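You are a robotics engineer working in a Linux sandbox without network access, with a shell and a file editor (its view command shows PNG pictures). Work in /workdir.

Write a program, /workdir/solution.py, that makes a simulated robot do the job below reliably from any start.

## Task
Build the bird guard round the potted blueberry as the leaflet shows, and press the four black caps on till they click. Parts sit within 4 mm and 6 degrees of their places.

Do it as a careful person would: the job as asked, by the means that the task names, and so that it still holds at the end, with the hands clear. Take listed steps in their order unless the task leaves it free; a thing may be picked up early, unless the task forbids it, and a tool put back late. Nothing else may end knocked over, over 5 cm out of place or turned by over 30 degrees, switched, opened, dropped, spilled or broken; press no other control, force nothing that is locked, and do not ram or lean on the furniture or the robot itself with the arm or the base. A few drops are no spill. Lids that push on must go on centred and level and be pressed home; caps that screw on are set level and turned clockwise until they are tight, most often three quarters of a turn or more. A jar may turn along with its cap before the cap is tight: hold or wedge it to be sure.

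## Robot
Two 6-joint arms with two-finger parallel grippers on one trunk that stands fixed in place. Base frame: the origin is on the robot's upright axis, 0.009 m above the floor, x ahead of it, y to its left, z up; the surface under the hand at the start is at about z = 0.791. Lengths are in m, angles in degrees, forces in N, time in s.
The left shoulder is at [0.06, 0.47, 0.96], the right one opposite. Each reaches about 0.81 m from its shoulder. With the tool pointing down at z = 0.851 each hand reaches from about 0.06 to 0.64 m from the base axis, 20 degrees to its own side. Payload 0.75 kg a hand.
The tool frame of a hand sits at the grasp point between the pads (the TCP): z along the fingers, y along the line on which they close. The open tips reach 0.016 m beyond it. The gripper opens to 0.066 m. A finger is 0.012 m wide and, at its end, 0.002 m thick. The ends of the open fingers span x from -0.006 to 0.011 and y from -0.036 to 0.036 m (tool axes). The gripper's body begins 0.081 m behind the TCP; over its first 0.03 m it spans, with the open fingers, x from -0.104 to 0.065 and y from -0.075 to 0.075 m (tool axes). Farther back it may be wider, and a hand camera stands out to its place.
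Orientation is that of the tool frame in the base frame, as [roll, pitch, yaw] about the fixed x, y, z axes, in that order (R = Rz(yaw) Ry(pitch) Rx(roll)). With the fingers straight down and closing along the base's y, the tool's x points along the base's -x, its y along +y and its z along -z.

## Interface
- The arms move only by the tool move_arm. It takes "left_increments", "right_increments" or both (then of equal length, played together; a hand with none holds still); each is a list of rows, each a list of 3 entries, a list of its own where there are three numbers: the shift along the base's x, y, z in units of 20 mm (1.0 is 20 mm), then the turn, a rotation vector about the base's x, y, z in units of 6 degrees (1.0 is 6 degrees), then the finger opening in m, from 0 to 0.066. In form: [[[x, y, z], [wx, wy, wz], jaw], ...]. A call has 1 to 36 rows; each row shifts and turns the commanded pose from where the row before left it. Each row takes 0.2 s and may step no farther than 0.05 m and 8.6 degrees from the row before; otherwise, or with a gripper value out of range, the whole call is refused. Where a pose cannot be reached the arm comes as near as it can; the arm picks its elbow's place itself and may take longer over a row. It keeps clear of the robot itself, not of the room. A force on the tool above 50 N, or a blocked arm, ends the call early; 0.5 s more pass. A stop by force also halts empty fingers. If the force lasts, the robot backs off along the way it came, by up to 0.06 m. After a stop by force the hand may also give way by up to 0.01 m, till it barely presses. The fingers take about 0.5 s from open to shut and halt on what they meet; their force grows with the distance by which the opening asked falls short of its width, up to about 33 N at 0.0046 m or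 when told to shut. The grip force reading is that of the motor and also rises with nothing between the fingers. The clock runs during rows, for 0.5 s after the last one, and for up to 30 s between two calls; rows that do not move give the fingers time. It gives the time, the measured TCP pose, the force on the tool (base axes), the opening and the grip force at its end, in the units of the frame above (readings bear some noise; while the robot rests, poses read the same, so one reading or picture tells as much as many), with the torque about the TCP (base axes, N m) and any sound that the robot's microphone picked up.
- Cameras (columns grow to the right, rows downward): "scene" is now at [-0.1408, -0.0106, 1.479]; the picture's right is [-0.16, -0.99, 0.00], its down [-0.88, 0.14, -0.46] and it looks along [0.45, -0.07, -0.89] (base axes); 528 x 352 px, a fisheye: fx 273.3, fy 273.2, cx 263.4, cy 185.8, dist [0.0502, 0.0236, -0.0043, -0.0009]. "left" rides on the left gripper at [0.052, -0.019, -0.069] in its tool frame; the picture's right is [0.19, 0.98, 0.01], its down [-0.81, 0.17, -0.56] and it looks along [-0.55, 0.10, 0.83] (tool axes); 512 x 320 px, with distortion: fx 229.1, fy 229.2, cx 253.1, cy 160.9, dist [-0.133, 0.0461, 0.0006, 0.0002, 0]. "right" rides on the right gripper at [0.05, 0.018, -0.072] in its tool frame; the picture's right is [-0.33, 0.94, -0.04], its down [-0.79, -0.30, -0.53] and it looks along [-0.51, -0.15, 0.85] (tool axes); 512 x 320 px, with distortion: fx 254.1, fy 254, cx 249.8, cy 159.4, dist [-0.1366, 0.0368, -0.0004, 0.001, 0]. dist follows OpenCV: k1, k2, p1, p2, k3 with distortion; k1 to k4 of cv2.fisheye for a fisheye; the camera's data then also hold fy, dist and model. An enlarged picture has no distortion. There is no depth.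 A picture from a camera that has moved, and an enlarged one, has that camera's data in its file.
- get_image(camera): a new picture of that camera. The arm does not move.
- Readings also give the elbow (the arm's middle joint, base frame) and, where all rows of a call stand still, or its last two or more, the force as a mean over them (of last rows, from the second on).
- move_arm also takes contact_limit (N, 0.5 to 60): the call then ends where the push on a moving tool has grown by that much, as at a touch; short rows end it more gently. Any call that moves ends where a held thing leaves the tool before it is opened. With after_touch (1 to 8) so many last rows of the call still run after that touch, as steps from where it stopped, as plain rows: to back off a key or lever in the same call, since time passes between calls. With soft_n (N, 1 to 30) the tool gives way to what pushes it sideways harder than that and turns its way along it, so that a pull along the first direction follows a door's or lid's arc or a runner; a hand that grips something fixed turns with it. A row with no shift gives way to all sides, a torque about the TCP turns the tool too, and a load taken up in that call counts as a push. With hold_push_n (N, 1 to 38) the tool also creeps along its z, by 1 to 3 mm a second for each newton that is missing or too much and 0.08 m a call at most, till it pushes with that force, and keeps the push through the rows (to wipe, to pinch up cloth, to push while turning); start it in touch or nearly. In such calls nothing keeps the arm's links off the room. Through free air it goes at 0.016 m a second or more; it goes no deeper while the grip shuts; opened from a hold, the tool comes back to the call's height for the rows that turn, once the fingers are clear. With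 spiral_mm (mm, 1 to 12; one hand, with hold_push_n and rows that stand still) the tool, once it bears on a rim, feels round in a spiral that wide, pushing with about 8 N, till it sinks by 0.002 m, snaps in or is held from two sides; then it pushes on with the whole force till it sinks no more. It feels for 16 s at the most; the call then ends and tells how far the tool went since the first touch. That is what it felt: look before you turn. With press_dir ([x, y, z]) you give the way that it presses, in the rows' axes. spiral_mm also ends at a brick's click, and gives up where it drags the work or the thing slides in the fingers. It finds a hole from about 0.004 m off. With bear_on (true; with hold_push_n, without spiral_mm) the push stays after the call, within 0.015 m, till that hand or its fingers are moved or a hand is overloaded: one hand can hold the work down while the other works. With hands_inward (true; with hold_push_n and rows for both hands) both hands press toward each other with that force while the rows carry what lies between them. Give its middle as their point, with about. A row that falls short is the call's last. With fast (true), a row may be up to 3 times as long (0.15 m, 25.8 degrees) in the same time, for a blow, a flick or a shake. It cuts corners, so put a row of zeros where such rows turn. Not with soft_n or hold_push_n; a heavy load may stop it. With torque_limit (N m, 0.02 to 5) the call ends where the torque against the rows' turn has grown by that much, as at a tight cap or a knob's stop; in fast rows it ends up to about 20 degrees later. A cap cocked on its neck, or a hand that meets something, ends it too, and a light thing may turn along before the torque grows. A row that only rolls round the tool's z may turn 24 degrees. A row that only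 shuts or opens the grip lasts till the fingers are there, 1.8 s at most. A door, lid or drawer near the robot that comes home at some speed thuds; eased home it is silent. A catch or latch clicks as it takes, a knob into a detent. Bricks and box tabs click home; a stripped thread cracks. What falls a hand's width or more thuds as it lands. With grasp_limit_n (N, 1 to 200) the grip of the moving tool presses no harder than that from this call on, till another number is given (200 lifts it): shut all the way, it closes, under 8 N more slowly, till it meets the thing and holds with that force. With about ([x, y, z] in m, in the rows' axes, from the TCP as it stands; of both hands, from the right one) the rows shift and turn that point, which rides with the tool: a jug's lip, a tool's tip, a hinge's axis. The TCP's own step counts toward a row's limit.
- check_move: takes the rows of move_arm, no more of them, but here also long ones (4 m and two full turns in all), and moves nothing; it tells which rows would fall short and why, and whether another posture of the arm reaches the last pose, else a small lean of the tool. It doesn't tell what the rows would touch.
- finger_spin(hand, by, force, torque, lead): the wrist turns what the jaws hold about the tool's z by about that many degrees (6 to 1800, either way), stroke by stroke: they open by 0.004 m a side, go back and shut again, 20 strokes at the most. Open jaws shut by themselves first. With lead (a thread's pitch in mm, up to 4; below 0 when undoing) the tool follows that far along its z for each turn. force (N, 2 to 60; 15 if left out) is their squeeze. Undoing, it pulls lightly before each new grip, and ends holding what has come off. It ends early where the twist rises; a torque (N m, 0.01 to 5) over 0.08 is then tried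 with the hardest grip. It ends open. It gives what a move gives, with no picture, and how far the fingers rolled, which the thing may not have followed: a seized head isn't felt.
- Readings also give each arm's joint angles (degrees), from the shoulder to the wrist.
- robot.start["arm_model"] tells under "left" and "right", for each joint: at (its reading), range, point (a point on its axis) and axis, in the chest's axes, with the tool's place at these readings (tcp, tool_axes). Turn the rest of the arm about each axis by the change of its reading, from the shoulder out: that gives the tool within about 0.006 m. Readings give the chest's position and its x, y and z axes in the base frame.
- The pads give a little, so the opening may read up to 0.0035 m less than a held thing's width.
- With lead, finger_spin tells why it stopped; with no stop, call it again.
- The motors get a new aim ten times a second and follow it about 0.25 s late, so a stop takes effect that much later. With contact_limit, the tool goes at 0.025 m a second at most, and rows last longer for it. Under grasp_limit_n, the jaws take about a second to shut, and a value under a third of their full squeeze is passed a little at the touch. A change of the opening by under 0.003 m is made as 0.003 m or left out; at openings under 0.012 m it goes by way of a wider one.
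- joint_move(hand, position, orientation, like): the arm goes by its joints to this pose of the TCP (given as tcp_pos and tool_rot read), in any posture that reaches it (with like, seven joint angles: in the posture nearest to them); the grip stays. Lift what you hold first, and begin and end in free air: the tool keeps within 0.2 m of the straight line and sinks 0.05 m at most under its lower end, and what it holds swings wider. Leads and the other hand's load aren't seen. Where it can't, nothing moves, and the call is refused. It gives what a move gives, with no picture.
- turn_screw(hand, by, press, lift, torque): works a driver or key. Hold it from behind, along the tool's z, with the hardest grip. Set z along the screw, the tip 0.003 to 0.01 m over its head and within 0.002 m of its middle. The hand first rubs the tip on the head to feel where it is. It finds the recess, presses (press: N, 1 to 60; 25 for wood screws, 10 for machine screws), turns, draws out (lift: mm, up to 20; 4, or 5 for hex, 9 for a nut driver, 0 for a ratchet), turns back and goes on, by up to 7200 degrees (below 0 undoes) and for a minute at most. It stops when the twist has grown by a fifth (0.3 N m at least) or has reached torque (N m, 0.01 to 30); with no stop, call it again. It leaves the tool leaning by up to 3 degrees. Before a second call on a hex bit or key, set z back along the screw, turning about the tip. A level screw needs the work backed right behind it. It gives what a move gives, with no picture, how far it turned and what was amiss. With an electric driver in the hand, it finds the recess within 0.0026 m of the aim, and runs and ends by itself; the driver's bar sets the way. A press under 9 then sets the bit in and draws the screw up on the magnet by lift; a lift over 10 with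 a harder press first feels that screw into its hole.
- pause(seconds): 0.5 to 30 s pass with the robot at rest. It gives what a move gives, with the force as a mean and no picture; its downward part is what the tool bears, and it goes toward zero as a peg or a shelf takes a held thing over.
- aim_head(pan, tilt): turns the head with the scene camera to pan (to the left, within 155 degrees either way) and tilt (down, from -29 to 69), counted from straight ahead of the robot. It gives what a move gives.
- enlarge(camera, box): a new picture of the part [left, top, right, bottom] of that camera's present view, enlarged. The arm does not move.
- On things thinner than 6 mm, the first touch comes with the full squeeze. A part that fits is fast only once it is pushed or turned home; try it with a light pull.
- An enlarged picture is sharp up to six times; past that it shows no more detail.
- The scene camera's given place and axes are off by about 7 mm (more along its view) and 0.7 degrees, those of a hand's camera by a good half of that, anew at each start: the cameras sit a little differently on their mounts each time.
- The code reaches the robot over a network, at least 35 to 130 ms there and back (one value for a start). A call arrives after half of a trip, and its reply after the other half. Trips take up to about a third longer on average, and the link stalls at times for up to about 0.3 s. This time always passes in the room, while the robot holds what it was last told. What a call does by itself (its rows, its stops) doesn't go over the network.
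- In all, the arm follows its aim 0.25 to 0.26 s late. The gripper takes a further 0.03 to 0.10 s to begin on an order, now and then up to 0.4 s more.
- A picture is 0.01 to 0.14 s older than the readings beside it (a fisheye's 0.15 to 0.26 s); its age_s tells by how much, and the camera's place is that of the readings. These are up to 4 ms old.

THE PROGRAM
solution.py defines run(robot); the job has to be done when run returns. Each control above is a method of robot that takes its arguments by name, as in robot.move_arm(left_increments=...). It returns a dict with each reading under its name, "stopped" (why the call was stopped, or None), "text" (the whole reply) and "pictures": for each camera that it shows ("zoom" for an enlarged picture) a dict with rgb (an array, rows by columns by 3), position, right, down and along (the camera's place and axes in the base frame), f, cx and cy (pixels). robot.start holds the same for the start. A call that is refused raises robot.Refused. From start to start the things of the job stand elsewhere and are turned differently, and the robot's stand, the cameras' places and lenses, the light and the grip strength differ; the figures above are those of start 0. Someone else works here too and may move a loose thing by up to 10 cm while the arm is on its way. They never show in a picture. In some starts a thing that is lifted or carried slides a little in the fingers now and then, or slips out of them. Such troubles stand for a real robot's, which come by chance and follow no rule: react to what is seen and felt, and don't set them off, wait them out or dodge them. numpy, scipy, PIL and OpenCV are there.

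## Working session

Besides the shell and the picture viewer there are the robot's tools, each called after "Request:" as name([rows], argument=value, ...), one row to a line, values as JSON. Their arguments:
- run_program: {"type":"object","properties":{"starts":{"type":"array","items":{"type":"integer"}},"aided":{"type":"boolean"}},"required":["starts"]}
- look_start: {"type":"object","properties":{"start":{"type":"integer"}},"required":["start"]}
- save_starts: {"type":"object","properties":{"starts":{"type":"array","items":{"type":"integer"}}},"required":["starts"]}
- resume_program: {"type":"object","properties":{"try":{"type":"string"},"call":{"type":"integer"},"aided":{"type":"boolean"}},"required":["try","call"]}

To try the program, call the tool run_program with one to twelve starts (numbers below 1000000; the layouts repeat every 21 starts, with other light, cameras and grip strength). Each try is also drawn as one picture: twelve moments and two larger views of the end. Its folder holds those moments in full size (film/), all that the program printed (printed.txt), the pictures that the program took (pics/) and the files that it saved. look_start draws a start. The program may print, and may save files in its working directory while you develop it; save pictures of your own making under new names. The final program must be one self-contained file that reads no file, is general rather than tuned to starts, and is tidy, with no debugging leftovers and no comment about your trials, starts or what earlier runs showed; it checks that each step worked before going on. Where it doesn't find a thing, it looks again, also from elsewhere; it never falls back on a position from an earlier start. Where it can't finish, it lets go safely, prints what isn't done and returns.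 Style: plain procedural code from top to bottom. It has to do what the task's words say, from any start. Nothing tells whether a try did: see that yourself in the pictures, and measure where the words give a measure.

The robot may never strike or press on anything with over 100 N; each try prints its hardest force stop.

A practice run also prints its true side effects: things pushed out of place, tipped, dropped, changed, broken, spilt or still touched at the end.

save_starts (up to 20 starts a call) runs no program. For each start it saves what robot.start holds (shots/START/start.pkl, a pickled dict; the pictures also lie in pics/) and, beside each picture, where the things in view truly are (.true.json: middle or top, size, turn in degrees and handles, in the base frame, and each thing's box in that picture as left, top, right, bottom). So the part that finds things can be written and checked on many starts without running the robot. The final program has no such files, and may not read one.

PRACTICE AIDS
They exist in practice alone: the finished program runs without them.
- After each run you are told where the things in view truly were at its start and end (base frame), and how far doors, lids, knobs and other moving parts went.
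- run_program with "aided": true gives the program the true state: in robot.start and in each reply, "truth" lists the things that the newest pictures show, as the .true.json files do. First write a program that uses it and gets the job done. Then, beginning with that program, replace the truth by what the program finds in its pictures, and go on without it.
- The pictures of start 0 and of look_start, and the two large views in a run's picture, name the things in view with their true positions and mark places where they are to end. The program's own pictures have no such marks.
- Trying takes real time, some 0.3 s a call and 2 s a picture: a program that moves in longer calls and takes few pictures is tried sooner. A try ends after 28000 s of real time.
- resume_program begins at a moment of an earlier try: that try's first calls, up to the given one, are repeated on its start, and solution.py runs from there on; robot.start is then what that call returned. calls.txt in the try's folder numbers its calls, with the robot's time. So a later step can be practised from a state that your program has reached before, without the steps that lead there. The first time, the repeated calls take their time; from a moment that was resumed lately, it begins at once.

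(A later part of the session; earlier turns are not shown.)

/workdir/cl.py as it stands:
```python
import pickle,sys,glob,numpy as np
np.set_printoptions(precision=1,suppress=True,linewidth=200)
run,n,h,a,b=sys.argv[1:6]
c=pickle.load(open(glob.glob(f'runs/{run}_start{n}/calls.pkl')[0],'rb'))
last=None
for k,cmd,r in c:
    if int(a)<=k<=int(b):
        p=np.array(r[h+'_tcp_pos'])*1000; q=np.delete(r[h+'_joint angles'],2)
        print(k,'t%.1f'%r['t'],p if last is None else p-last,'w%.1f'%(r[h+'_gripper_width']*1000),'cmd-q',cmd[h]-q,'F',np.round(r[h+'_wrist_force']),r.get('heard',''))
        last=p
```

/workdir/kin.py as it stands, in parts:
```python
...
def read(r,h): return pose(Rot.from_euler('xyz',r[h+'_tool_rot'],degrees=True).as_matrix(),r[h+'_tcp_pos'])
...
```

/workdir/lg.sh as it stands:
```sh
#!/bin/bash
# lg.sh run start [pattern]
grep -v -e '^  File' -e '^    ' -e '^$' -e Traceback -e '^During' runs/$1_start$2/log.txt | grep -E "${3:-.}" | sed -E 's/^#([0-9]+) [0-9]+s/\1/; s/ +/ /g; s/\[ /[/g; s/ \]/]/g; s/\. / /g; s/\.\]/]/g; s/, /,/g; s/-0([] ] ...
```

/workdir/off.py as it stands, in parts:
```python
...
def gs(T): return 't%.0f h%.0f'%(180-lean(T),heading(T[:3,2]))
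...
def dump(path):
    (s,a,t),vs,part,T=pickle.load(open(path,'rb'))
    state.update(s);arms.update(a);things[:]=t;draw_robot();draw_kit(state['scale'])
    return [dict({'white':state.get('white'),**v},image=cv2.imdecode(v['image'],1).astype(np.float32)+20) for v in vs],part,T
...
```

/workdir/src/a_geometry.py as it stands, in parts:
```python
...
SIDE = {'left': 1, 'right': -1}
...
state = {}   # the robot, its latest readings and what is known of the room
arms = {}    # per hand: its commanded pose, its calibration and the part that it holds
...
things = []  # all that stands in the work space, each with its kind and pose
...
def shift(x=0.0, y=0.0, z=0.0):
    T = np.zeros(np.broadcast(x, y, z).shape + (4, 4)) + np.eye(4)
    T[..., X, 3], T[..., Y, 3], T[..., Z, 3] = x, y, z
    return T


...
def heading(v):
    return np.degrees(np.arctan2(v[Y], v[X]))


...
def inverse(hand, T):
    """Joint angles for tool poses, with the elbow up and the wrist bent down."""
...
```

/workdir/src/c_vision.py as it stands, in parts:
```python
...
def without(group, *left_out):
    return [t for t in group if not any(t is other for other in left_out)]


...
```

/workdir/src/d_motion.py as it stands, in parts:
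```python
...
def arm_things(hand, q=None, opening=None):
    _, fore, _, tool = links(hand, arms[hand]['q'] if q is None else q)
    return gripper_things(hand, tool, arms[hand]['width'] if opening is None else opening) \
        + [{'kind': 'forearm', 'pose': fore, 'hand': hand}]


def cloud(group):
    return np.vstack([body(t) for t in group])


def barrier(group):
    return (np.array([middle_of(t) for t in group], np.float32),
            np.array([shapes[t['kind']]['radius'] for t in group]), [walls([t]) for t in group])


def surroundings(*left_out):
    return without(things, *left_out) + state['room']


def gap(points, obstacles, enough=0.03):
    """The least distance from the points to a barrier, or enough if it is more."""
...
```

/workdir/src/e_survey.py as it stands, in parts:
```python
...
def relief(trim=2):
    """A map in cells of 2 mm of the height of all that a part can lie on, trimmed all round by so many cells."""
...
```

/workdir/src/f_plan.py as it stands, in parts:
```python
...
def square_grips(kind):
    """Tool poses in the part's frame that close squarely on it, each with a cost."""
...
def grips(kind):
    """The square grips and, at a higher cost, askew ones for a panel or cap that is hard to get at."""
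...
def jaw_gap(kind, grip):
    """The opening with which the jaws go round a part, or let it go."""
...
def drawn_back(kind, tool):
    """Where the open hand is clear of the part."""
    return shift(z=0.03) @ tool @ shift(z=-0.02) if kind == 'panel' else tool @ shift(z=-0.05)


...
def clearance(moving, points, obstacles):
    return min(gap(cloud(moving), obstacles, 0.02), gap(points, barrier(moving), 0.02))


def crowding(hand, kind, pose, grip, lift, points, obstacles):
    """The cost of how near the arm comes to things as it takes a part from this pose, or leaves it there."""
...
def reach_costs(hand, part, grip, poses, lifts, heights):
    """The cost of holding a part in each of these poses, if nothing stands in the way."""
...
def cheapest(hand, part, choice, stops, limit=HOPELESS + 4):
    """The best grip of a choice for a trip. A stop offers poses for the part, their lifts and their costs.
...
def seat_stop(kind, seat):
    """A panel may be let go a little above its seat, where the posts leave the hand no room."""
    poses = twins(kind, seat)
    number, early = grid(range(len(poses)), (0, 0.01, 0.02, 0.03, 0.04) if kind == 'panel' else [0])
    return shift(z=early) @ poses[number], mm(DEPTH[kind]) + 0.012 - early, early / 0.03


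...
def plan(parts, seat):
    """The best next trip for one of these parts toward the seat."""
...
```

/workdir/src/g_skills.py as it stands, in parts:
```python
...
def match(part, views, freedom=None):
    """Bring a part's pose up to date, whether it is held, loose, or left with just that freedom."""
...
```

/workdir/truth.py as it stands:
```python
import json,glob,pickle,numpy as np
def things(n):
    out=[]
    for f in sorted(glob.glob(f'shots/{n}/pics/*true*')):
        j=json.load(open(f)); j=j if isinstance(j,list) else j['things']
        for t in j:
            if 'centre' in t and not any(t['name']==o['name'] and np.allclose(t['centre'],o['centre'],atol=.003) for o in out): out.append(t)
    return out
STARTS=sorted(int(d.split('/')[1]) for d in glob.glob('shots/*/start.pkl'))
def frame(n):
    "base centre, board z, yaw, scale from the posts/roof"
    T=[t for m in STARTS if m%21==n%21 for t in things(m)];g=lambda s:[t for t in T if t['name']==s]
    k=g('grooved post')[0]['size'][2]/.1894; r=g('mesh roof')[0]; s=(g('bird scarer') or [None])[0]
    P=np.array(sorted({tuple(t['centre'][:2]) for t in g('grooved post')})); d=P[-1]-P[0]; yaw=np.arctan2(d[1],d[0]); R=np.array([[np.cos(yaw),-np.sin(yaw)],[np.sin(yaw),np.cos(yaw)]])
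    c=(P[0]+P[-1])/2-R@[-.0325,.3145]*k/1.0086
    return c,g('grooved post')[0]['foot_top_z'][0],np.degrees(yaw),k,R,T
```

Request:
run_program(starts=[0,1,2,4,6,7,13,14,18,31], aided=true)

```text
start 0: the program ran to its end; ended at 945 s after 629 calls; force stops 0; side effects: none; picture: runs/020_start0/film.png
truly, at the start (base frame, m): grooved post middle [0.589, 0.303, 0.899], turned 94.0 degrees; mesh panel middle [0.604, 0.187, 0.874], turned -86.0 degrees; grooved post middle [0.519, 0.298, 0.899], turned 94.0 degrees; mesh panel middle [0.555, 0.183, 0.874], turned -86.0 degrees; grooved post middle [0.448, 0.293, 0.899], turned 94.0 degrees; mesh panel middle [0.506, 0.18, 0.874], turned -86.0 degrees; grooved post middle [0.377, 0.288, 0.899], turned 94.0 degrees; mesh panel middle [0.439, 0.162, 0.874], turned -73.0 degrees; little saucer middle [0.41, -0.162, 0.812], turned -86.0 degrees; potted blueberry middle [0.416, -0.27, 0.879], turned -86.0 degrees; mesh roof middle [0.568, -0.259, 0.82], turned -86.0 degrees; bird scarer middle [0.578, -0.135, 0.84], turned -86.0 degrees; post cap middle [0.392, 0.055, 0.815], turned -99.0 degrees; post cap middle [0.33, 0.321, 0.803], turned -54.0 degrees; post cap middle [0.401, 0.377, 0.803], turned -105.0 degrees; post cap middle [0.313, 0.161, 0.803], turned -124.0 degrees
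truly, at the end (base frame, m): grooved post middle [0.551, 0.059, 0.905], turned 109.0 degrees; mesh panel middle [0.532, -0.098, 0.906], turned -161.0 degrees; grooved post middle [0.417, 0.012, 0.905], turned -161.0 degrees; mesh panel middle [0.485, 0.036, 0.906], turned -161.0 degrees; grooved post middle [0.464, -0.122, 0.905], turned 19.0 degrees; mesh panel middle [0.44, -0.054, 0.906], turned -71.0 degrees; grooved post middle [0.598, -0.075, 0.905], turned -71.0 degrees; mesh panel middle [0.574, -0.008, 0.906], turned -71.0 degrees; little saucer middle [0.507, -0.031, 0.818], turned -34.0 degrees; potted blueberry middle [0.506, -0.032, 0.888], turned -36.0 degrees; mesh roof middle [0.506, -0.032, 0.995], turned -70.0 degrees; bird scarer middle [0.506, -0.032, 1.022], turned -131.0 degrees; post cap middle [0.598, -0.075, 1.001], turned 48.0 degrees; post cap middle [0.417, 0.012, 1.001], turned 78.0 degrees; post cap middle [0.464, -0.122, 1.001], turned 157.0 degrees; post cap middle [0.551, 0.059, 1.001], turned 101.0 degrees
The bird guard is built, and all four caps have clicked.

start 1: the program ran to its end; ended at 475 s after 332 calls; force stops 0; side effects: guard panel is still touched; picture: runs/020_start1/film.png
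truly, at the start (base frame, m): grooved post middle [0.557, 0.333, 0.908], turned -179.0 degrees; mesh panel middle [0.57, 0.213, 0.883], turned -85.0 degrees; grooved post middle [0.484, 0.327, 0.908], turned 95.0 degrees; mesh panel middle [0.523, 0.209, 0.883], turned -85.0 degrees; grooved post middle [0.411, 0.321, 0.908], turned 95.0 degrees; mesh panel middle [0.469, 0.205, 0.883], turned -85.0 degrees; grooved post middle [0.338, 0.316, 0.908], turned 95.0 degrees; mesh panel middle [0.422, 0.201, 0.883], turned -85.0 degrees; little saucer middle [0.376, -0.149, 0.819], turned -85.0 degrees; potted blueberry middle [0.383, -0.26, 0.887], turned -85.0 degrees; mesh roof middle [0.54, -0.248, 0.826], turned -85.0 degrees; bird scarer middle [0.55, -0.12, 0.848], turned -85.0 degrees; post cap middle [0.289, 0.04, 0.809], turned -142.0 degrees; post cap middle [0.339, 0.129, 0.822], turned 147.0 degrees; post cap middle [0.297, 0.286, 0.822], turned -160.0 degrees; guard board middle [0.466, 0.001, 0.814], turned -85.0 degrees
truly, at the end (base frame, m): grooved post middle [0.545, 0.098, 0.914], turned -175.0 degrees; mesh panel middle [0.337, 0.083, 1.087], turned -89.0 degrees; grooved post middle [0.412, -0.061, 0.914], turned 95.0 degrees; mesh panel middle [0.524, 0.209, 0.883], turned -85.0 degrees; grooved post middle [0.399, 0.085, 0.914], turned -175.0 degrees; mesh panel middle [0.469, 0.205, 0.883], turned -85.0 degrees; grooved post middle [0.558, -0.048, 0.914], turned -85.0 degrees; mesh panel middle [0.422, 0.201, 0.883], turned -85.0 degrees; little saucer middle [0.478, 0.018, 0.824], turned 129.0 degrees; potted blueberry middle [0.477, 0.015, 0.897], turned -31.0 degrees; mesh roof middle [0.54, -0.248, 0.826], turned -85.0 degrees;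 bird scarer middle [0.55, -0.12, 0.848], turned -85.0 degrees; post cap middle [0.289, 0.04, 0.809], turned -142.0 degrees; post cap middle [0.339, 0.129, 0.822], turned 147.0 degrees; post cap middle [0.297, 0.286, 0.822], turned -159.0 degrees; guard base middle [0.478, 0.018, 0.826], turned -85.0 degrees
Setback: no hand can take the panel to its place.
Setback: no hand can take the panel to its place.
Setback: no hand can take the panel to its place.
Setback: no hand can take the panel to its place.
Setback: no hand can take the panel to its place.
FAILED RuntimeError('too many')

start 2: the program ran to its end; ended at 946 s after 640 calls; force stops 1, the hardest at 50 N; side effects: none; picture: runs/020_start2/film.png
truly, at the start (base frame, m): grooved post middle [0.523, 0.187, 0.908], turned 91.0 degrees; mesh panel middle [0.532, 0.069, 0.883], turned -89.0 degrees; grooved post middle [0.451, 0.186, 0.908], turned -90.0 degrees; mesh panel middle [0.482, 0.068, 0.883], turned -89.0 degrees; grooved post middle [0.379, 0.185, 0.908], turned 91.0 degrees; mesh panel middle [0.432, 0.067, 0.883], turned -89.0 degrees; grooved post middle [0.308, 0.184, 0.908], turned -2.0 degrees; mesh panel middle [0.383, 0.067, 0.883], turned -89.0 degrees; little saucer middle [0.314, -0.273, 0.82], turned -89.0 degrees; potted blueberry middle [0.314, -0.383, 0.887], turned -89.0 degrees; mesh roof middle [0.469, -0.381, 0.827], turned -89.0 degrees; bird scarer middle [0.486, -0.256, 0.848], turned -89.0 degrees; post cap middle [0.265, 0.258, 0.811], turned -99.0 degrees; post cap middle [0.321, 0.223, 0.811], turned -47.0 degrees; post cap middle [0.331, 0.056, 0.823], turned 40.0 degrees; post cap middle [0.239, 0.088, 0.811], turned -121.0 degrees
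truly, at the end (base frame, m): grooved post middle [0.38, -0.206, 0.914], turned 91.0 degrees; mesh panel middle [0.378, -0.133, 0.916], turned -89.0 degrees; grooved post middle [0.378, -0.062, 0.914], turned -179.0 degrees; mesh panel middle [0.45, -0.061, 0.916], turned -179.0 degrees; grooved post middle [0.524, -0.203, 0.914], turned 91.0 degrees; mesh panel middle [0.523, -0.13, 0.916], turned -89.0 degrees; grooved post middle [0.521, -0.059, 0.914], turned -89.0 degrees; mesh panel middle [0.452, -0.204, 0.916], turned -179.0 degrees; little saucer middle [0.451, -0.133, 0.826], turned -138.0 degrees; potted blueberry middle [0.449, -0.132, 0.897], turned -27.0 degrees; mesh roof middle [0.451, -0.133, 1.006], turned -89.0 degrees; bird scarer middle [0.452, -0.133, 1.033], turned -90.0 degrees; post cap middle [0.521, -0.059, 1.012], turned -136.0 degrees; post cap middle [0.38, -0.206, 1.012], turned -116.0 degrees; post cap middle [0.378, -0.062, 1.012], turned 171.0 degrees; post cap middle [0.524, -0.203, 1.012], turned -79.0 degrees
Setback: the right arm was stopped (stopped in row 6 (right hand): the force on the tool passed its limit at 50 N (the readings are from after the stop); the commanded pose is now the measured one).
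The bird guard is built, and all four caps have clicked.

start 4: the program ran to its end; ended at 1242 s after 675 calls; force stops 0; side effects: none; picture: runs/020_start4/film.png
truly, at the start (base frame, m): grooved post middle [0.601, 0.34, 0.91], turned 90.0 degrees; mesh panel middle [0.604, 0.223, 0.886], turned -90.0 degrees; grooved post middle [0.53, 0.34, 0.91], turned 90.0 degrees; mesh panel middle [0.555, 0.223, 0.886], turned -90.0 degrees; grooved post middle [0.459, 0.34, 0.91], turned -86.0 degrees; mesh panel middle [0.506, 0.222, 0.886], turned -90.0 degrees; grooved post middle [0.388, 0.339, 0.91], turned 90.0 degrees; mesh panel middle [0.457, 0.222, 0.886], turned -90.0 degrees; little saucer middle [0.39, -0.113, 0.824], turned -90.0 degrees; potted blueberry middle [0.389, -0.221, 0.89], turned -90.0 degrees; mesh roof middle [0.542, -0.221, 0.831], turned -90.0 degrees; bird scarer middle [0.56, -0.097, 0.852], turned -90.0 degrees; post cap middle [0.456, 0.407, 0.814], turned -64.0 degrees; post cap middle [0.43, 0.387, 0.814], turned 175.0 degrees; guard board middle [0.489, 0.025, 0.819], turned -90.0 degrees; guard base middle [0.527, 0.025, 0.831], turned -90.0 degrees
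truly, at the end (base frame, m): grooved post middle [0.42, 0.088, 0.916], turned -171.0 degrees; mesh panel middle [0.572, 0.041, 0.918], turned -81.0 degrees; grooved post middle [0.561, 0.11, 0.916], turned 99.0 degrees; mesh panel middle [0.514, -0.041, 0.918], turned -171.0 degrees; grooved post middle [0.443, -0.052, 0.916], turned -81.0 degrees; mesh panel middle [0.431, 0.016, 0.918], turned -81.0 degrees; grooved post middle [0.583, -0.03, 0.916], turned -81.0 degrees; mesh panel middle [0.489, 0.099, 0.918], turned 9.0 degrees; little saucer middle [0.501, 0.029, 0.829], turned -61.0 degrees; potted blueberry middle [0.5, 0.028, 0.899], turned -50.0 degrees; mesh roof middle [0.501, 0.029, 1.007], turned -81.0 degrees; bird scarer middle [0.56, -0.097, 0.852], turned -90.0 degrees; post cap middle [0.456, 0.407, 0.815], turned -63.0 degrees; post cap middle [0.66, 0.245, 0.815], turned -146.0 degrees; post cap middle [0.43, 0.387, 0.815], turned 176.0 degrees; sown clay pot middle [0.501, -0.502, 0.848], turned -128.0 degrees
Setback: the roof is not seen where it should be.
Setback: no loose cap is to be found.
Setback: no loose cap is to be found.
Setback: no loose cap is to be found.
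Setback: no loose cap is to be found.
FAILED RuntimeError('too many')

start 6: the program ran to its end; ended at 1167 s after 695 calls; force stops 0; side effects: none; picture: runs/020_start6/film.png
truly, at the start (base frame, m): grooved post middle [0.578, 0.269, 0.91], turned 88.0 degrees; mesh panel middle [0.579, 0.152, 0.886], turned -92.0 degrees; grooved post middle [0.507, 0.272, 0.91], turned 88.0 degrees; mesh panel middle [0.532, 0.154, 0.886], turned -92.0 degrees; grooved post middle [0.436, 0.274, 0.91], turned 88.0 degrees; mesh panel middle [0.48, 0.155, 0.886], turned -92.0 degrees; grooved post middle [0.365, 0.276, 0.91], turned -2.0 degrees; mesh panel middle [0.434, 0.157, 0.886], turned -92.0 degrees; little saucer middle [0.351, -0.174, 0.824], turned -92.0 degrees; potted blueberry middle [0.346, -0.282, 0.89], turned -92.0 degrees; mesh roof middle [0.498, -0.288, 0.831], turned -92.0 degrees; bird scarer middle [0.521, -0.166, 0.852], turned -92.0 degrees; post cap middle [0.631, 0.299, 0.815], turned -133.0 degrees; post cap middle [0.409, 0.333, 0.815], turned 174.0 degrees; post cap middle [0.468, 0.344, 0.815], turned 140.0 degrees; guard base middle [0.492, -0.042, 0.831], turned -92.0 degrees
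truly, at the end (base frame, m): grooved post middle [0.424, 0.031, 0.916], turned 178.0 degrees; mesh panel middle [0.491, -0.113, 0.918], turned 178.0 degrees; grooved post middle [0.419, -0.11, 0.916], turned -2.0 degrees; mesh panel middle [0.563, -0.044, 0.918], turned -91.0 degrees; grooved post middle [0.561, -0.115, 0.916], turned -92.0 degrees; mesh panel middle [0.496, 0.029, 0.918], turned -2.0 degrees; grooved post middle [0.565, 0.027, 0.916], turned -2.0 degrees; mesh panel middle [0.421, -0.041, 0.918], turned -92.0 degrees; little saucer middle [0.492, -0.042, 0.829], turned 137.0 degrees; potted blueberry middle [0.492, -0.042, 0.9], turned -49.0 degrees; mesh roof middle [0.493, -0.042, 1.007], turned 178.0 degrees; bird scarer middle [0.493, -0.042, 1.033], turned -93.0 degrees; post cap middle [0.419, -0.11, 1.013], turned 146.0 degrees; post cap middle [0.565, 0.027, 1.013], turned 56.0 degrees; post cap middle [0.561, -0.115, 1.013], turned -160.0 degrees; post cap middle [0.424, 0.031, 1.013], turned -151.0 degrees
Setback: the cap is not seen where it should be.
Setback: the cap is not seen where it should be.
Setback: the cap is not seen where it should be.
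The bird guard is built, and all four caps have clicked.

start 7: the program ran to its end; ended at 523 s after 374 calls; force stops 0; side effects: guard panel is still touched; picture: runs/020_start7/film.png
truly, at the start (base frame, m): grooved post middle [0.568, 0.324, 0.907], turned 88.0 degrees; mesh panel middle [0.568, 0.204, 0.882], turned -92.0 degrees; grooved post middle [0.496, 0.327, 0.907], turned -92.0 degrees; mesh panel middle [0.518, 0.206, 0.882], turned -92.0 degrees; grooved post middle [0.423, 0.33, 0.907], turned 91.0 degrees; mesh panel middle [0.468, 0.208, 0.882], turned -92.0 degrees; grooved post middle [0.351, 0.333, 0.907], turned 88.0 degrees; mesh panel middle [0.417, 0.21, 0.882], turned -92.0 degrees; little saucer middle [0.332, -0.128, 0.818], turned -92.0 degrees; potted blueberry middle [0.288, -0.318, 0.886], turned 113.0 degrees; mesh roof middle [0.482, -0.246, 0.825], turned -92.0 degrees; bird scarer middle [0.506, -0.121, 0.847], turned -92.0 degrees; post cap middle [0.629, 0.269, 0.809], turned -69.0 degrees; post cap middle [0.268, 0.322, 0.809], turned 108.0 degrees; post cap middle [0.258, 0.156, 0.809], turned -135.0 degrees; post cap middle [0.694, 0.191, 0.809], turned -91.0 degrees
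truly, at the end (base frame, m): grooved post middle [0.557, 0.069, 0.913], turned 178.0 degrees; mesh panel middle [0.338, -0.079, 1.12], turned -89.0 degrees; grooved post middle [0.412, 0.075, 0.913], turned -2.0 degrees; mesh panel middle [0.518, 0.206, 0.882], turned -92.0 degrees; grooved post middle [0.406, -0.07, 0.913], turned 88.0 degrees; mesh panel middle [0.468, 0.208, 0.882], turned -92.0 degrees; grooved post middle [0.551, -0.076, 0.913], turned -92.0 degrees; mesh panel middle [0.417, 0.21, 0.882], turned -92.0 degrees; little saucer middle [0.481, -0.001, 0.824], turned 180.0 degrees; potted blueberry middle [0.483, 0.0, 0.896], turned 170.0 degrees; mesh roof middle [0.482, -0.246, 0.825], turned -92.0 degrees; bird scarer middle [0.506, -0.121, 0.847], turned -92.0 degrees; post cap middle [0.629, 0.269, 0.809], turned -69.0 degrees; post cap middle [0.268, 0.322, 0.809], turned 108.0 degrees; post cap middle [0.258, 0.156, 0.809], turned -135.0 degrees; post cap middle [0.694, 0.191, 0.809], turned -91.0 degrees
Setback: no hand can take the panel to its place.
Setback: no hand can take the panel to its place.
Setback: no hand can take the panel to its place.
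Setback: no hand can take the panel to its place.
Setback: no hand can take the panel to its place.
FAILED RuntimeError('too many')

start 13: the program ran to its end; ended at 980 s after 632 calls; force stops 0; side effects: none; picture: runs/020_start13/film.png
truly, at the start (base frame, m): grooved post middle [0.606, 0.208, 0.902], turned 84.0 degrees; mesh panel middle [0.601, 0.093, 0.878], turned -96.0 degrees; grooved post middle [0.537, 0.215, 0.902], turned 84.0 degrees; mesh panel middle [0.554, 0.098, 0.878], turned -96.0 degrees; grooved post middle [0.467, 0.222, 0.902], turned 84.0 degrees; mesh panel middle [0.505, 0.102, 0.878], turned -96.0 degrees; grooved post middle [0.398, 0.229, 0.902], turned 84.0 degrees; mesh panel middle [0.458, 0.107, 0.878], turned -96.0 degrees; little saucer middle [0.354, -0.211, 0.817], turned -96.0 degrees; potted blueberry middle [0.334, -0.394, 0.882], turned -59.0 degrees; mesh roof middle [0.491, -0.332, 0.824], turned -96.0 degrees; bird scarer middle [0.522, -0.214, 0.844], turned -96.0 degrees; post cap middle [0.408, 0.057, 0.82], turned 159.0 degrees; post cap middle [0.44, 0.281, 0.808], turned 100.0 degrees; post cap middle [0.321, 0.182, 0.808], turned -112.0 degrees; guard base middle [0.501, -0.091, 0.824], turned -96.0 degrees
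truly, at the end (base frame, m): grooved post middle [0.44, -0.015, 0.908], turned 84.0 degrees; mesh panel middle [0.433, -0.085, 0.909], turned -96.0 degrees; grooved post middle [0.425, -0.153, 0.908], turned 84.0 degrees; mesh panel middle [0.494, -0.16, 0.909], turned 174.0 degrees; grooved post middle [0.563, -0.168, 0.908], turned -6.0 degrees; mesh panel middle [0.571, -0.098, 0.909], turned -96.0 degrees; little saucer middle [0.502, -0.091, 0.823], turned -173.0 degrees; potted blueberry middle [0.501, -0.093, 0.891], turned 5.0 degrees; mesh roof middle [0.501, -0.09, 0.997], turned -96.0 degrees; bird scarer middle [0.522, -0.214, 0.844], turned -96.0 degrees; post cap middle [0.563, -0.168, 1.002], turned -166.0 degrees; post cap middle [0.578, -0.029, 1.002], turned 126.0 degrees; post cap middle [0.425, -0.153, 1.002], turned 155.0 degrees; post cap middle [0.674, 0.058, 0.808], turned -10.0 degrees; guard base middle [0.502, -0.091, 0.824], turned -96.0 degrees; mycorrhizae pouch middle [0.83, 0.256, 0.851], turned -127.0 degrees
Setback: no hand can take the cap to its place.
Setback: no hand can take the cap to its place.
Setback: no hand can take the cap to its place.
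Setback: no hand can take the cap to its place.
Setback: no hand can take the cap to its place.
FAILED RuntimeError('too many')

start 14: the program ran to its end; ended at 922 s after 662 calls; force stops 0; side effects: none; picture: runs/020_start14/film.png
truly, at the start (base frame, m): grooved post middle [0.618, 0.21, 0.917], turned 90.0 degrees; mesh panel middle [0.624, 0.091, 0.892], turned -90.0 degrees; grooved post middle [0.546, 0.21, 0.917], turned 90.0 degrees; mesh panel middle [0.575, 0.091, 0.892], turned -90.0 degrees; grooved post middle [0.474, 0.21, 0.917], turned 90.0 degrees; mesh panel middle [0.525, 0.091, 0.892], turned -90.0 degrees; grooved post middle [0.402, 0.211, 0.917], turned 90.0 degrees; mesh panel middle [0.475, 0.092, 0.892], turned -90.0 degrees; little saucer middle [0.4, -0.246, 0.83], turned -90.0 degrees; potted blueberry middle [0.398, -0.356, 0.897], turned -90.0 degrees; mesh roof middle [0.553, -0.357, 0.837], turned -90.0 degrees; bird scarer middle [0.573, -0.233, 0.858], turned -90.0 degrees; post cap middle [0.384, 0.037, 0.833], turned 65.0 degrees; post cap middle [0.681, 0.128, 0.821], turned 103.0 degrees; post cap middle [0.314, 0.026, 0.821], turned 72.0 degrees; post cap middle [0.392, 0.267, 0.82], turned 106.0 degrees
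truly, at the end (base frame, m): grooved post middle [0.453, -0.027, 0.923], turned 81.0 degrees; mesh panel middle [0.442, -0.097, 0.925], turned -99.0 degrees; grooved post middle [0.431, -0.169, 0.923], turned -9.0 degrees; mesh panel middle [0.502, -0.18, 0.925], turned 171.0 degrees; grooved post middle [0.573, -0.191, 0.923], turned -9.0 degrees; mesh panel middle [0.585, -0.12, 0.925], turned -99.0 degrees; grooved post middle [0.595, -0.049, 0.923], turned -9.0 degrees; mesh panel middle [0.525, -0.039, 0.925], turned 171.0 degrees; little saucer middle [0.514, -0.11, 0.835], turned -8.0 degrees; potted blueberry middle [0.511, -0.11, 0.907], turned -49.0 degrees; mesh roof middle [0.514, -0.111, 1.015], turned -99.0 degrees; bird scarer middle [0.573, -0.233, 0.858], turned -90.0 degrees; post cap middle [0.595, -0.049, 1.021], turned -148.0 degrees; post cap middle [0.685, 0.074, 0.821], turned 69.0 degrees; post cap middle [0.573, -0.191, 1.021], turned 73.0 degrees; post cap middle [0.431, -0.169, 1.021], turned 53.0 degrees
Setback: the left hand missed the cap.
Setback: no hand can take the cap to its place.
Setback: no hand can take the cap to its place.
Setback: no hand can take the cap to its place.
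Setback: no hand can take the cap to its place.
FAILED RuntimeError('too many')

start 18: the program ran to its end; ended at 932 s after 654 calls; force stops 0; side effects: none; picture: runs/020_start18/film.png
truly, at the start (base frame, m): grooved post middle [0.553, 0.229, 0.913], turned 91.0 degrees; mesh panel middle [0.559, 0.112, 0.889], turned -89.0 degrees; grooved post middle [0.482, 0.228, 0.913], turned 91.0 degrees; mesh panel middle [0.513, 0.111, 0.889], turned -89.0 degrees; grooved post middle [0.411, 0.226, 0.913], turned 91.0 degrees; mesh panel middle [0.464, 0.11, 0.889], turned -89.0 degrees; grooved post middle [0.34, 0.224, 0.913], turned 91.0 degrees; mesh panel middle [0.415, 0.109, 0.889], turned -89.0 degrees; little saucer middle [0.302, 0.029, 0.827], turned 50.0 degrees; potted blueberry middle [0.353, -0.335, 0.893], turned -89.0 degrees; mesh roof middle [0.506, -0.331, 0.834], turned -89.0 degrees; bird scarer middle [0.522, -0.208, 0.855], turned -89.0 degrees; post cap middle [0.397, 0.308, 0.818], turned 115.0 degrees; post cap middle [0.297, 0.232, 0.83], turned -98.0 degrees; post cap middle [0.27, -0.056, 0.818], turned -158.0 degrees; post cap middle [0.613, 0.079, 0.818], turned 72.0 degrees
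truly, at the end (base frame, m): grooved post middle [0.413, -0.017, 0.919], turned 91.0 degrees; mesh panel middle [0.483, -0.016, 0.921], turned 2.0 degrees; grooved post middle [0.416, -0.159, 0.919], turned 1.0 degrees; mesh panel middle [0.414, -0.088, 0.921], turned -89.0 degrees; grooved post middle [0.558, -0.155, 0.919], turned 1.0 degrees; mesh panel middle [0.557, -0.085, 0.921], turned -88.0 degrees; grooved post middle [0.554, -0.014, 0.919], turned 92.0 degrees; mesh panel middle [0.488, -0.157, 0.921], turned -179.0 degrees; little saucer middle [0.486, -0.086, 0.832], turned 68.0 degrees; potted blueberry middle [0.485, -0.085, 0.903], turned -37.0 degrees; mesh roof middle [0.485, -0.088, 1.01], turned 2.0 degrees; bird scarer middle [0.485, -0.088, 1.036], turned -89.0 degrees; post cap middle [0.416, -0.159, 1.016], turned 112.0 degrees; post cap middle [0.554, -0.014, 1.016], turned 111.0 degrees; post cap middle [0.558, -0.155, 1.016], turned -102.0 degrees; post cap middle [0.413, -0.017, 1.016], turned 27.0 degrees
The bird guard is built, and all four caps have clicked.

start 31: the program ran to its end; ended at 1020 s after 654 calls; force stops 0; side effects: none; picture: runs/020_start31/film.png
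truly, at the start (base frame, m): grooved post middle [0.537, 0.293, 0.913], turned 91.0 degrees; mesh panel middle [0.546, 0.171, 0.887], turned -89.0 degrees; grooved post middle [0.463, 0.291, 0.913], turned 91.0 degrees; mesh panel middle [0.491, 0.17, 0.887], turned -89.0 degrees; grooved post middle [0.39, 0.29, 0.913], turned 91.0 degrees; mesh panel middle [0.44, 0.17, 0.887], turned -89.0 degrees; grooved post middle [0.316, 0.289, 0.913], turned 91.0 degrees; mesh panel middle [0.393, 0.169, 0.887], turned -89.0 degrees; little saucer middle [0.325, -0.178, 0.823], turned -89.0 degrees; potted blueberry middle [0.325, -0.29, 0.892], turned -89.0 degrees; mesh roof middle [0.483, -0.288, 0.83], turned -89.0 degrees; bird scarer middle [0.5, -0.16, 0.852], turned -89.0 degrees; post cap middle [0.511, 0.355, 0.814], turned 166.0 degrees; post cap middle [0.613, 0.257, 0.814], turned -42.0 degrees; post cap middle [0.243, -0.126, 0.813], turned -171.0 degrees; post cap middle [0.237, 0.218, 0.818], turned -172.0 degrees
truly, at the end (base frame, m): grooved post middle [0.389, 0.038, 0.918], turned -179.0 degrees; mesh panel middle [0.537, -0.032, 0.92], turned -89.0 degrees; grooved post middle [0.392, -0.108, 0.918], turned 1.0 degrees; mesh panel middle [0.465, -0.107, 0.92], turned -179.0 degrees; grooved post middle [0.539, -0.106, 0.918], turned 1.0 degrees; mesh panel middle [0.464, 0.04, 0.92], turned 1.0 degrees; grooved post middle [0.536, 0.041, 0.918], turned 91.0 degrees; mesh panel middle [0.391, -0.035, 0.92], turned -89.0 degrees; little saucer middle [0.464, -0.033, 0.829], turned -138.0 degrees; potted blueberry middle [0.462, -0.034, 0.901], turned -37.0 degrees; mesh roof middle [0.462, -0.034, 1.012], turned -179.0 degrees; bird scarer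 middle [0.462, -0.034, 1.04], turned -90.0 degrees; post cap middle [0.539, -0.106, 1.019], turned -72.0 degrees; post cap middle [0.392, -0.108, 1.019], turned 50.0 degrees; post cap middle [0.536, 0.041, 1.019], turned -138.0 degrees; post cap middle [0.389, 0.038, 1.019], turned -136.0 degrees
Setback: the cap is not seen where it should be.
Setback: the cap has turned in the fingers.
The bird guard is built, and all four caps have clicked.
```

View /workdir/runs/020_start18/film.png

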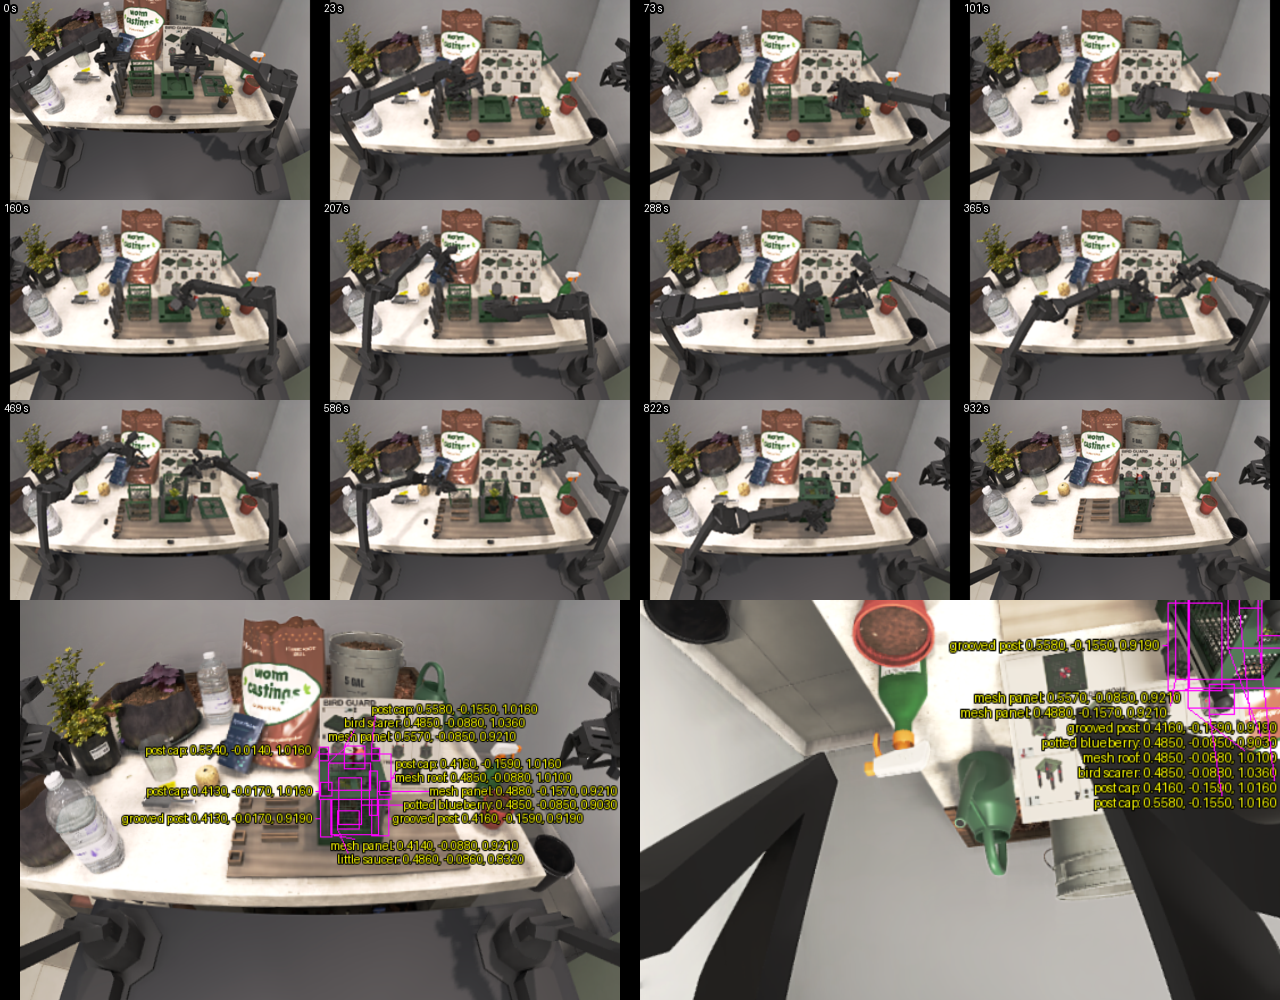

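```bash
cd /workdir && for n in 1 7; do echo == $n; ./lg.sh 020 $n | grep -B14 -m1 SETBACK; done; echo; for n in 0 2 18; do ./lg.sh 020 $n 'took.*scarer'; done; ./lg.sh 020 2 | grep -B7 -A7 -m1 SETBACK
```

```text
== 1
265 match post lr 0.74 [-0.5 -0.5 1.2 -0.4 0.3 0] 
265 to seat [-0.1 -1 -39.1 3.6 3.7 0.2] base [-0.1 0 0 -0.1] err [2.1 1 -0.5] lean 5.2/5
270 match post lr 0.68 [1 -0.5 0 -0.2 -0.6 0] 
270 to seat [0.3 0 -13.8 0.1 0.5 0.1] base [0 0.3 0 -0.1] err [2.3 1.5 -0.4] lean 0.5/1
276 match post lr 0.66 [-0.1 0 0.2 0 0 -0.6] 
276 to seat [0.2 0.2 -0.6 0 0 0.6] base [0.2 -0.1 0 0] err [2.5 1.2 0.4] lean 0.0/0
276 CKPT step 6 ('panel',) wall 605 cpu 54
276 plan left seat 2.6 grip [0 -41.3 145.3] t65 [[4,34,83,71,71,-114],[25,37,63,66,59,-86]]
279 match panel sl 0.79 [0.9 -0.2 -0.5 -0.2 -0.1 -0.7] err [1 0.8 -0.5] lean 2.3/1
284 took left panel True width 2.8 25.9 [0.4 0.1 -1.1 0.1 0 0.1]
287 match panel sl 0.83 [0.3 0.2 -2.3 -0.3 -0.1 0.6] err [1.5 1.2 -2.5] lean 2.2/2
287 plan left hand over 5.7 grip [-0.1 -40.4 146.6] t65 [[31,-1,115,75,54,-102]]
292 match panel slr 0.75 [0.1 1.8 2.1 -0.2 0 0.1] err [2.4 2.9 -0.2] lean 0.4/1
296 took right panel True width 2.8 26.0 [0 0 0.1 -0.1 -0.1 0]
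298 SETBACK no hand can take the panel to its place ['plan']
== 7
308 match post slr 0.74 [-0.4 -0.4 1.5 -0.2 -0.1 0] 
308 to seat [-2 2.2 -41.7 4.3 3.6 0] base [-0.2 -0.1 0 0] err [2.4 -1.4 1.2] lean 5.6/5
313 match post lr 0.74 [-0.2 0.4 0.3 0.1 0.1 0] 
313 to seat [0.1 -0.1 -13.1 -0.8 -0.2 0.2] base [-0.7 1 0 0] err [2.2 -0.6 1.1] lean 0.8/1
319 match post lr 0.72 [-0.1 0.2 0.1 0.2 0 -0.3] 
319 to seat [0 -0.2 -0.4 -0.1 0 0.3] base [0.5 -0.7 0 0] err [2.4 -1.2 0.4] lean 0.1/0
319 CKPT step 6 ('panel',) wall 704 cpu 65
319 plan left hand over 5.7 grip [0 -42.1 142.6] t85 [[3,47,72,86,87,-119],[48,20,100,114,47,-127]]
323 match panel sl 0.82 [2.7 0.8 -1 -0.1 -0.5 -0.2] err [4.1 -2 0] lean 0.5/0
326 took left panel True width 2.7 31.3 [0.4 -0.4 1.2 0.2 0.3 0.1]
329 match panel sl 0.86 [0.7 -0.1 -1.5 0 -0.3 0.1] err [4.7 -2.2 -1.7] lean 0.8/1
329 plan left hand over 5.6 grip [0.2 -42.5 145.4] t85 [[48,19,100,113,47,-127]]
334 match panel slr 0.74 [-0.4 0.5 -0.6 -0.2 -0.1 -0.2] err [2.9 0.1 -1.1] lean 0.2/0
337 took right panel True width 2.7 31.3 [0.7 -0.2 -0.9 0 -0.1 -0.4]
339 SETBACK no hand can take the panel to its place ['plan']

604 took right scarer True width 48.7 6.2 [1.2 -0.1 0.3 0.3 0 -0.5]
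606 took right scarer True width 47.3 5.3 [0.1 0 -1.2 0.1 0.2 -0.1]
630 took right scarer True width 47.0 4.9 [0 0.1 -1.6 0 0.2 0.2]
154 plan right seat 1.7 grip [0 0 158.5] t65 [[55,55,41,56,39,-66],[11,32,82,70,72,-109]]
157 match post sr 0.73 [-0.8 -0.3 0.4 0 0.1 0] err [6.1 1.3 0.2] lean 0.3/0
160 took right post True width 22.4 27.1 [-0.4 -0.9 0.1 0 -0.2 -0.2]
163 match post sr 0.72 [1 0.6 1.6 0.4 -0.2 -0.2] err [5.2 0.7 2.1] lean 0.9/1
163 plan right seat 0.5 grip [0.2 -0.6 157] t65 [[11,32,82,70,72,-109]]
163 CKPT seat_part wall 343 cpu 36
164 !! stopped in row 6 (right hand): the force on the tool passed its limit at 50 N (the readings are from after the stop); the commanded pose is now
164 SETBACK the right arm was stopped (stopped in row 6 (right hand): the force on the tool passed its limit at 50 N (the readings are from after the 
172 plan right seat 0.5 grip [0.2 -0.6 157] t65 [[11,32,82,70,72,-109]]
172 CKPT seat_part wall 362 cpu 37
178 match post slr 0.66 [0 3.5 -1.2 0.2 0.1 0.2] 
178 to seat [-3.4 -10.6 -47.8 -5.2 4.5 -0.3] base [0.1 0.1 0 0] err [8.3 3.5 -0.3] lean 6.9/7
188 match post slr 0.68 [0.2 -0.4 0 -0.1 -0.1 -0.2] 
188 to seat [-2.2 -1.4 -35.3 -4 3.9 0.3] base [0 0 0 0] err [8.1 3.3 -0.5] lean 5.6/6
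196 match post slr 0.66 [-1.4 0.7 -0.4 0.2 0.5 -0.1] 
```

```bash
cd /workdir && cat > t38.py <<'EOF'
exec(open('off.py').read())
def detail(h,part,grip,stop):
    kind=part['kind'];points,obst=cloud(without(things,part)),barrier(surroundings(part));poses,lifts,extra=stop;lifts=np.broadcast_to(lifts,len(poses))
    r=reach_costs(h,part,grip,poses,lifts,relief(0))
    for P,l,c in zip(poses,lifts,r):
        T=P@grip;Q=inverse(h,np.array([T,shift(z=l)@T,drawn_back(kind,T)]))
        if Q[0,2]<15: continue
        m=arm_things(h,Q[0],jaw_gap(kind,grip))
        print('  %.1f'%c,Q.round().astype(int).tolist(),np.array([clearance(m[:2],points,obst),clearance(m[2:3],points,obst),gap(cloud(m[3:]),obst)])*1000,'%.1f'%crowding(h,kind,P,grip,l,points,obst))
if __name__=='__main__':
  for n,c in((1,287),(7,329)):
    vs,part,T=dump('runs/020_start%d/o/%04d_panel.pkl'%(n,c));match(part,vs);seat=things[0]['pose']@state['seat']
    print(n,things[0]['pose'][:3,3],heading(things[0]['pose'][:3,0]));detail('left',part,arms['left']['grip'],seat_stop('panel',seat))
    for h in SIDE: print(h,cheapest(h,part,square_grips('panel'),[seat_stop('panel',seat)])[0],cheapest(h,part,grips('panel'),[seat_stop('panel',seat)])[0])
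    p=plan([part],seat);print(p['way'],p['cost'])
    if 'next grip' in p: print(p['next grip'][:3,3]*1000,gs(p['next grip']));detail('right',part,p['next grip'],seat_stop('panel',seat))
EOF
python3 t38.py; python3 cl.py 020 2 right 160 166
```

```text
1 [0.48 0.02 0.81] 4.89303533428686
  inf [[25, 39, 66, 70, 57, -92], [25, 45, 20, 54, 77, -54], [23, 35, 65, 67, 60, -88]] [-3.33 -4.21 30.  ] inf
  inf [[25, 39, 65, 69, 58, -91], [25, 45, 20, 54, 77, -54], [23, 35, 64, 66, 61, -87]] [-3.1   4.71 30.  ] inf
  inf [[25, 38, 64, 68, 58, -89], [25, 45, 20, 54, 77, -54], [23, 35, 63, 65, 62, -85]] [ 4.02 11.83 30.  ] inf
  inf [[25, 38, 63, 67, 59, -87], [25, 45, 20, 54, 77, -54], [23, 34, 61, 65, 62, -83]] [ 5.71 20.   30.  ] inf
  inf [[25, 37, 62, 66, 60, -86], [25, 45, 20, 54, 77, -54], [23, 34, 60, 64, 63, -81]] [ 6.72 20.   30.  ] 0.0
left 2.6836312238221964 2.6836312238221964
right inf inf
hand over 5.657104111368808
[  0.     2.12 146.35] t45 h-90
7 [ 0.48 -0.    0.81] -2.5687279919268073
  inf [[25, 52, 56, 92, 68, -107], [25, 51, 23, 78, 70, -71], [23, 48, 58, 90, 69, -105]] [-2.99 12.1  26.89] inf
  inf [[25, 51, 55, 91, 67, -106], [25, 51, 23, 78, 70, -71], [23, 47, 57, 90, 69, -103]] [-2.99 12.65 30.  ] inf
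  inf [[25, 50, 55, 91, 67, -105], [25, 51, 23, 78, 70, -71], [23, 46, 56, 89, 69, -102]] [-2.99 13.34 30.  ] inf
  inf [[25, 50, 54, 90, 67, -103], [25, 51, 23, 78, 70, -71], [23, 46, 55, 89, 69, -100]] [ 4.54 14.02 30.  ] inf
  inf [[25, 49, 53, 90, 67, -102], [25, 51, 23, 78, 70, -71], [23, 45, 54, 88, 69, -98]] [ 4.81 14.4  30.  ] inf
left inf inf
right inf 4.902979147023973
hand over 5.6016839620134045
[  0.     0.3  145.54] t25 h-90
160 t261.5 [381.9 181.9 965.8] w22.4 cmd-q [ 0.2 -0.7 -0.8  0.1  0.1  0. ] F [-10. -14.   0.] 
161 t263.5 [-2.3  0.1 26.3] w22.4 cmd-q [-0.1 -3.1 -1.3  0.3  0.  -0.2] F [  3.   4. -10.] 
164 t266.1 [-29.3 -33.6  -7.1] w22.4 cmd-q [-45.9 -18.8  34.1  21.3  27.  -53. ] F [-12. -15.  -1.] 
165 t272.4 [-0.7  1.3 -1.9] w22.4 cmd-q [-0.1 -0.4  0.5  0.3 -0.1 -0.1] F [-12. -17.  -2.] 
166 t274.0 [ 3.5  3.3 45.2] w22.4 cmd-q [-0.2 -3.   1.3  0.5  0.3 -0.4] F [ 2.  1. -8.] 
```

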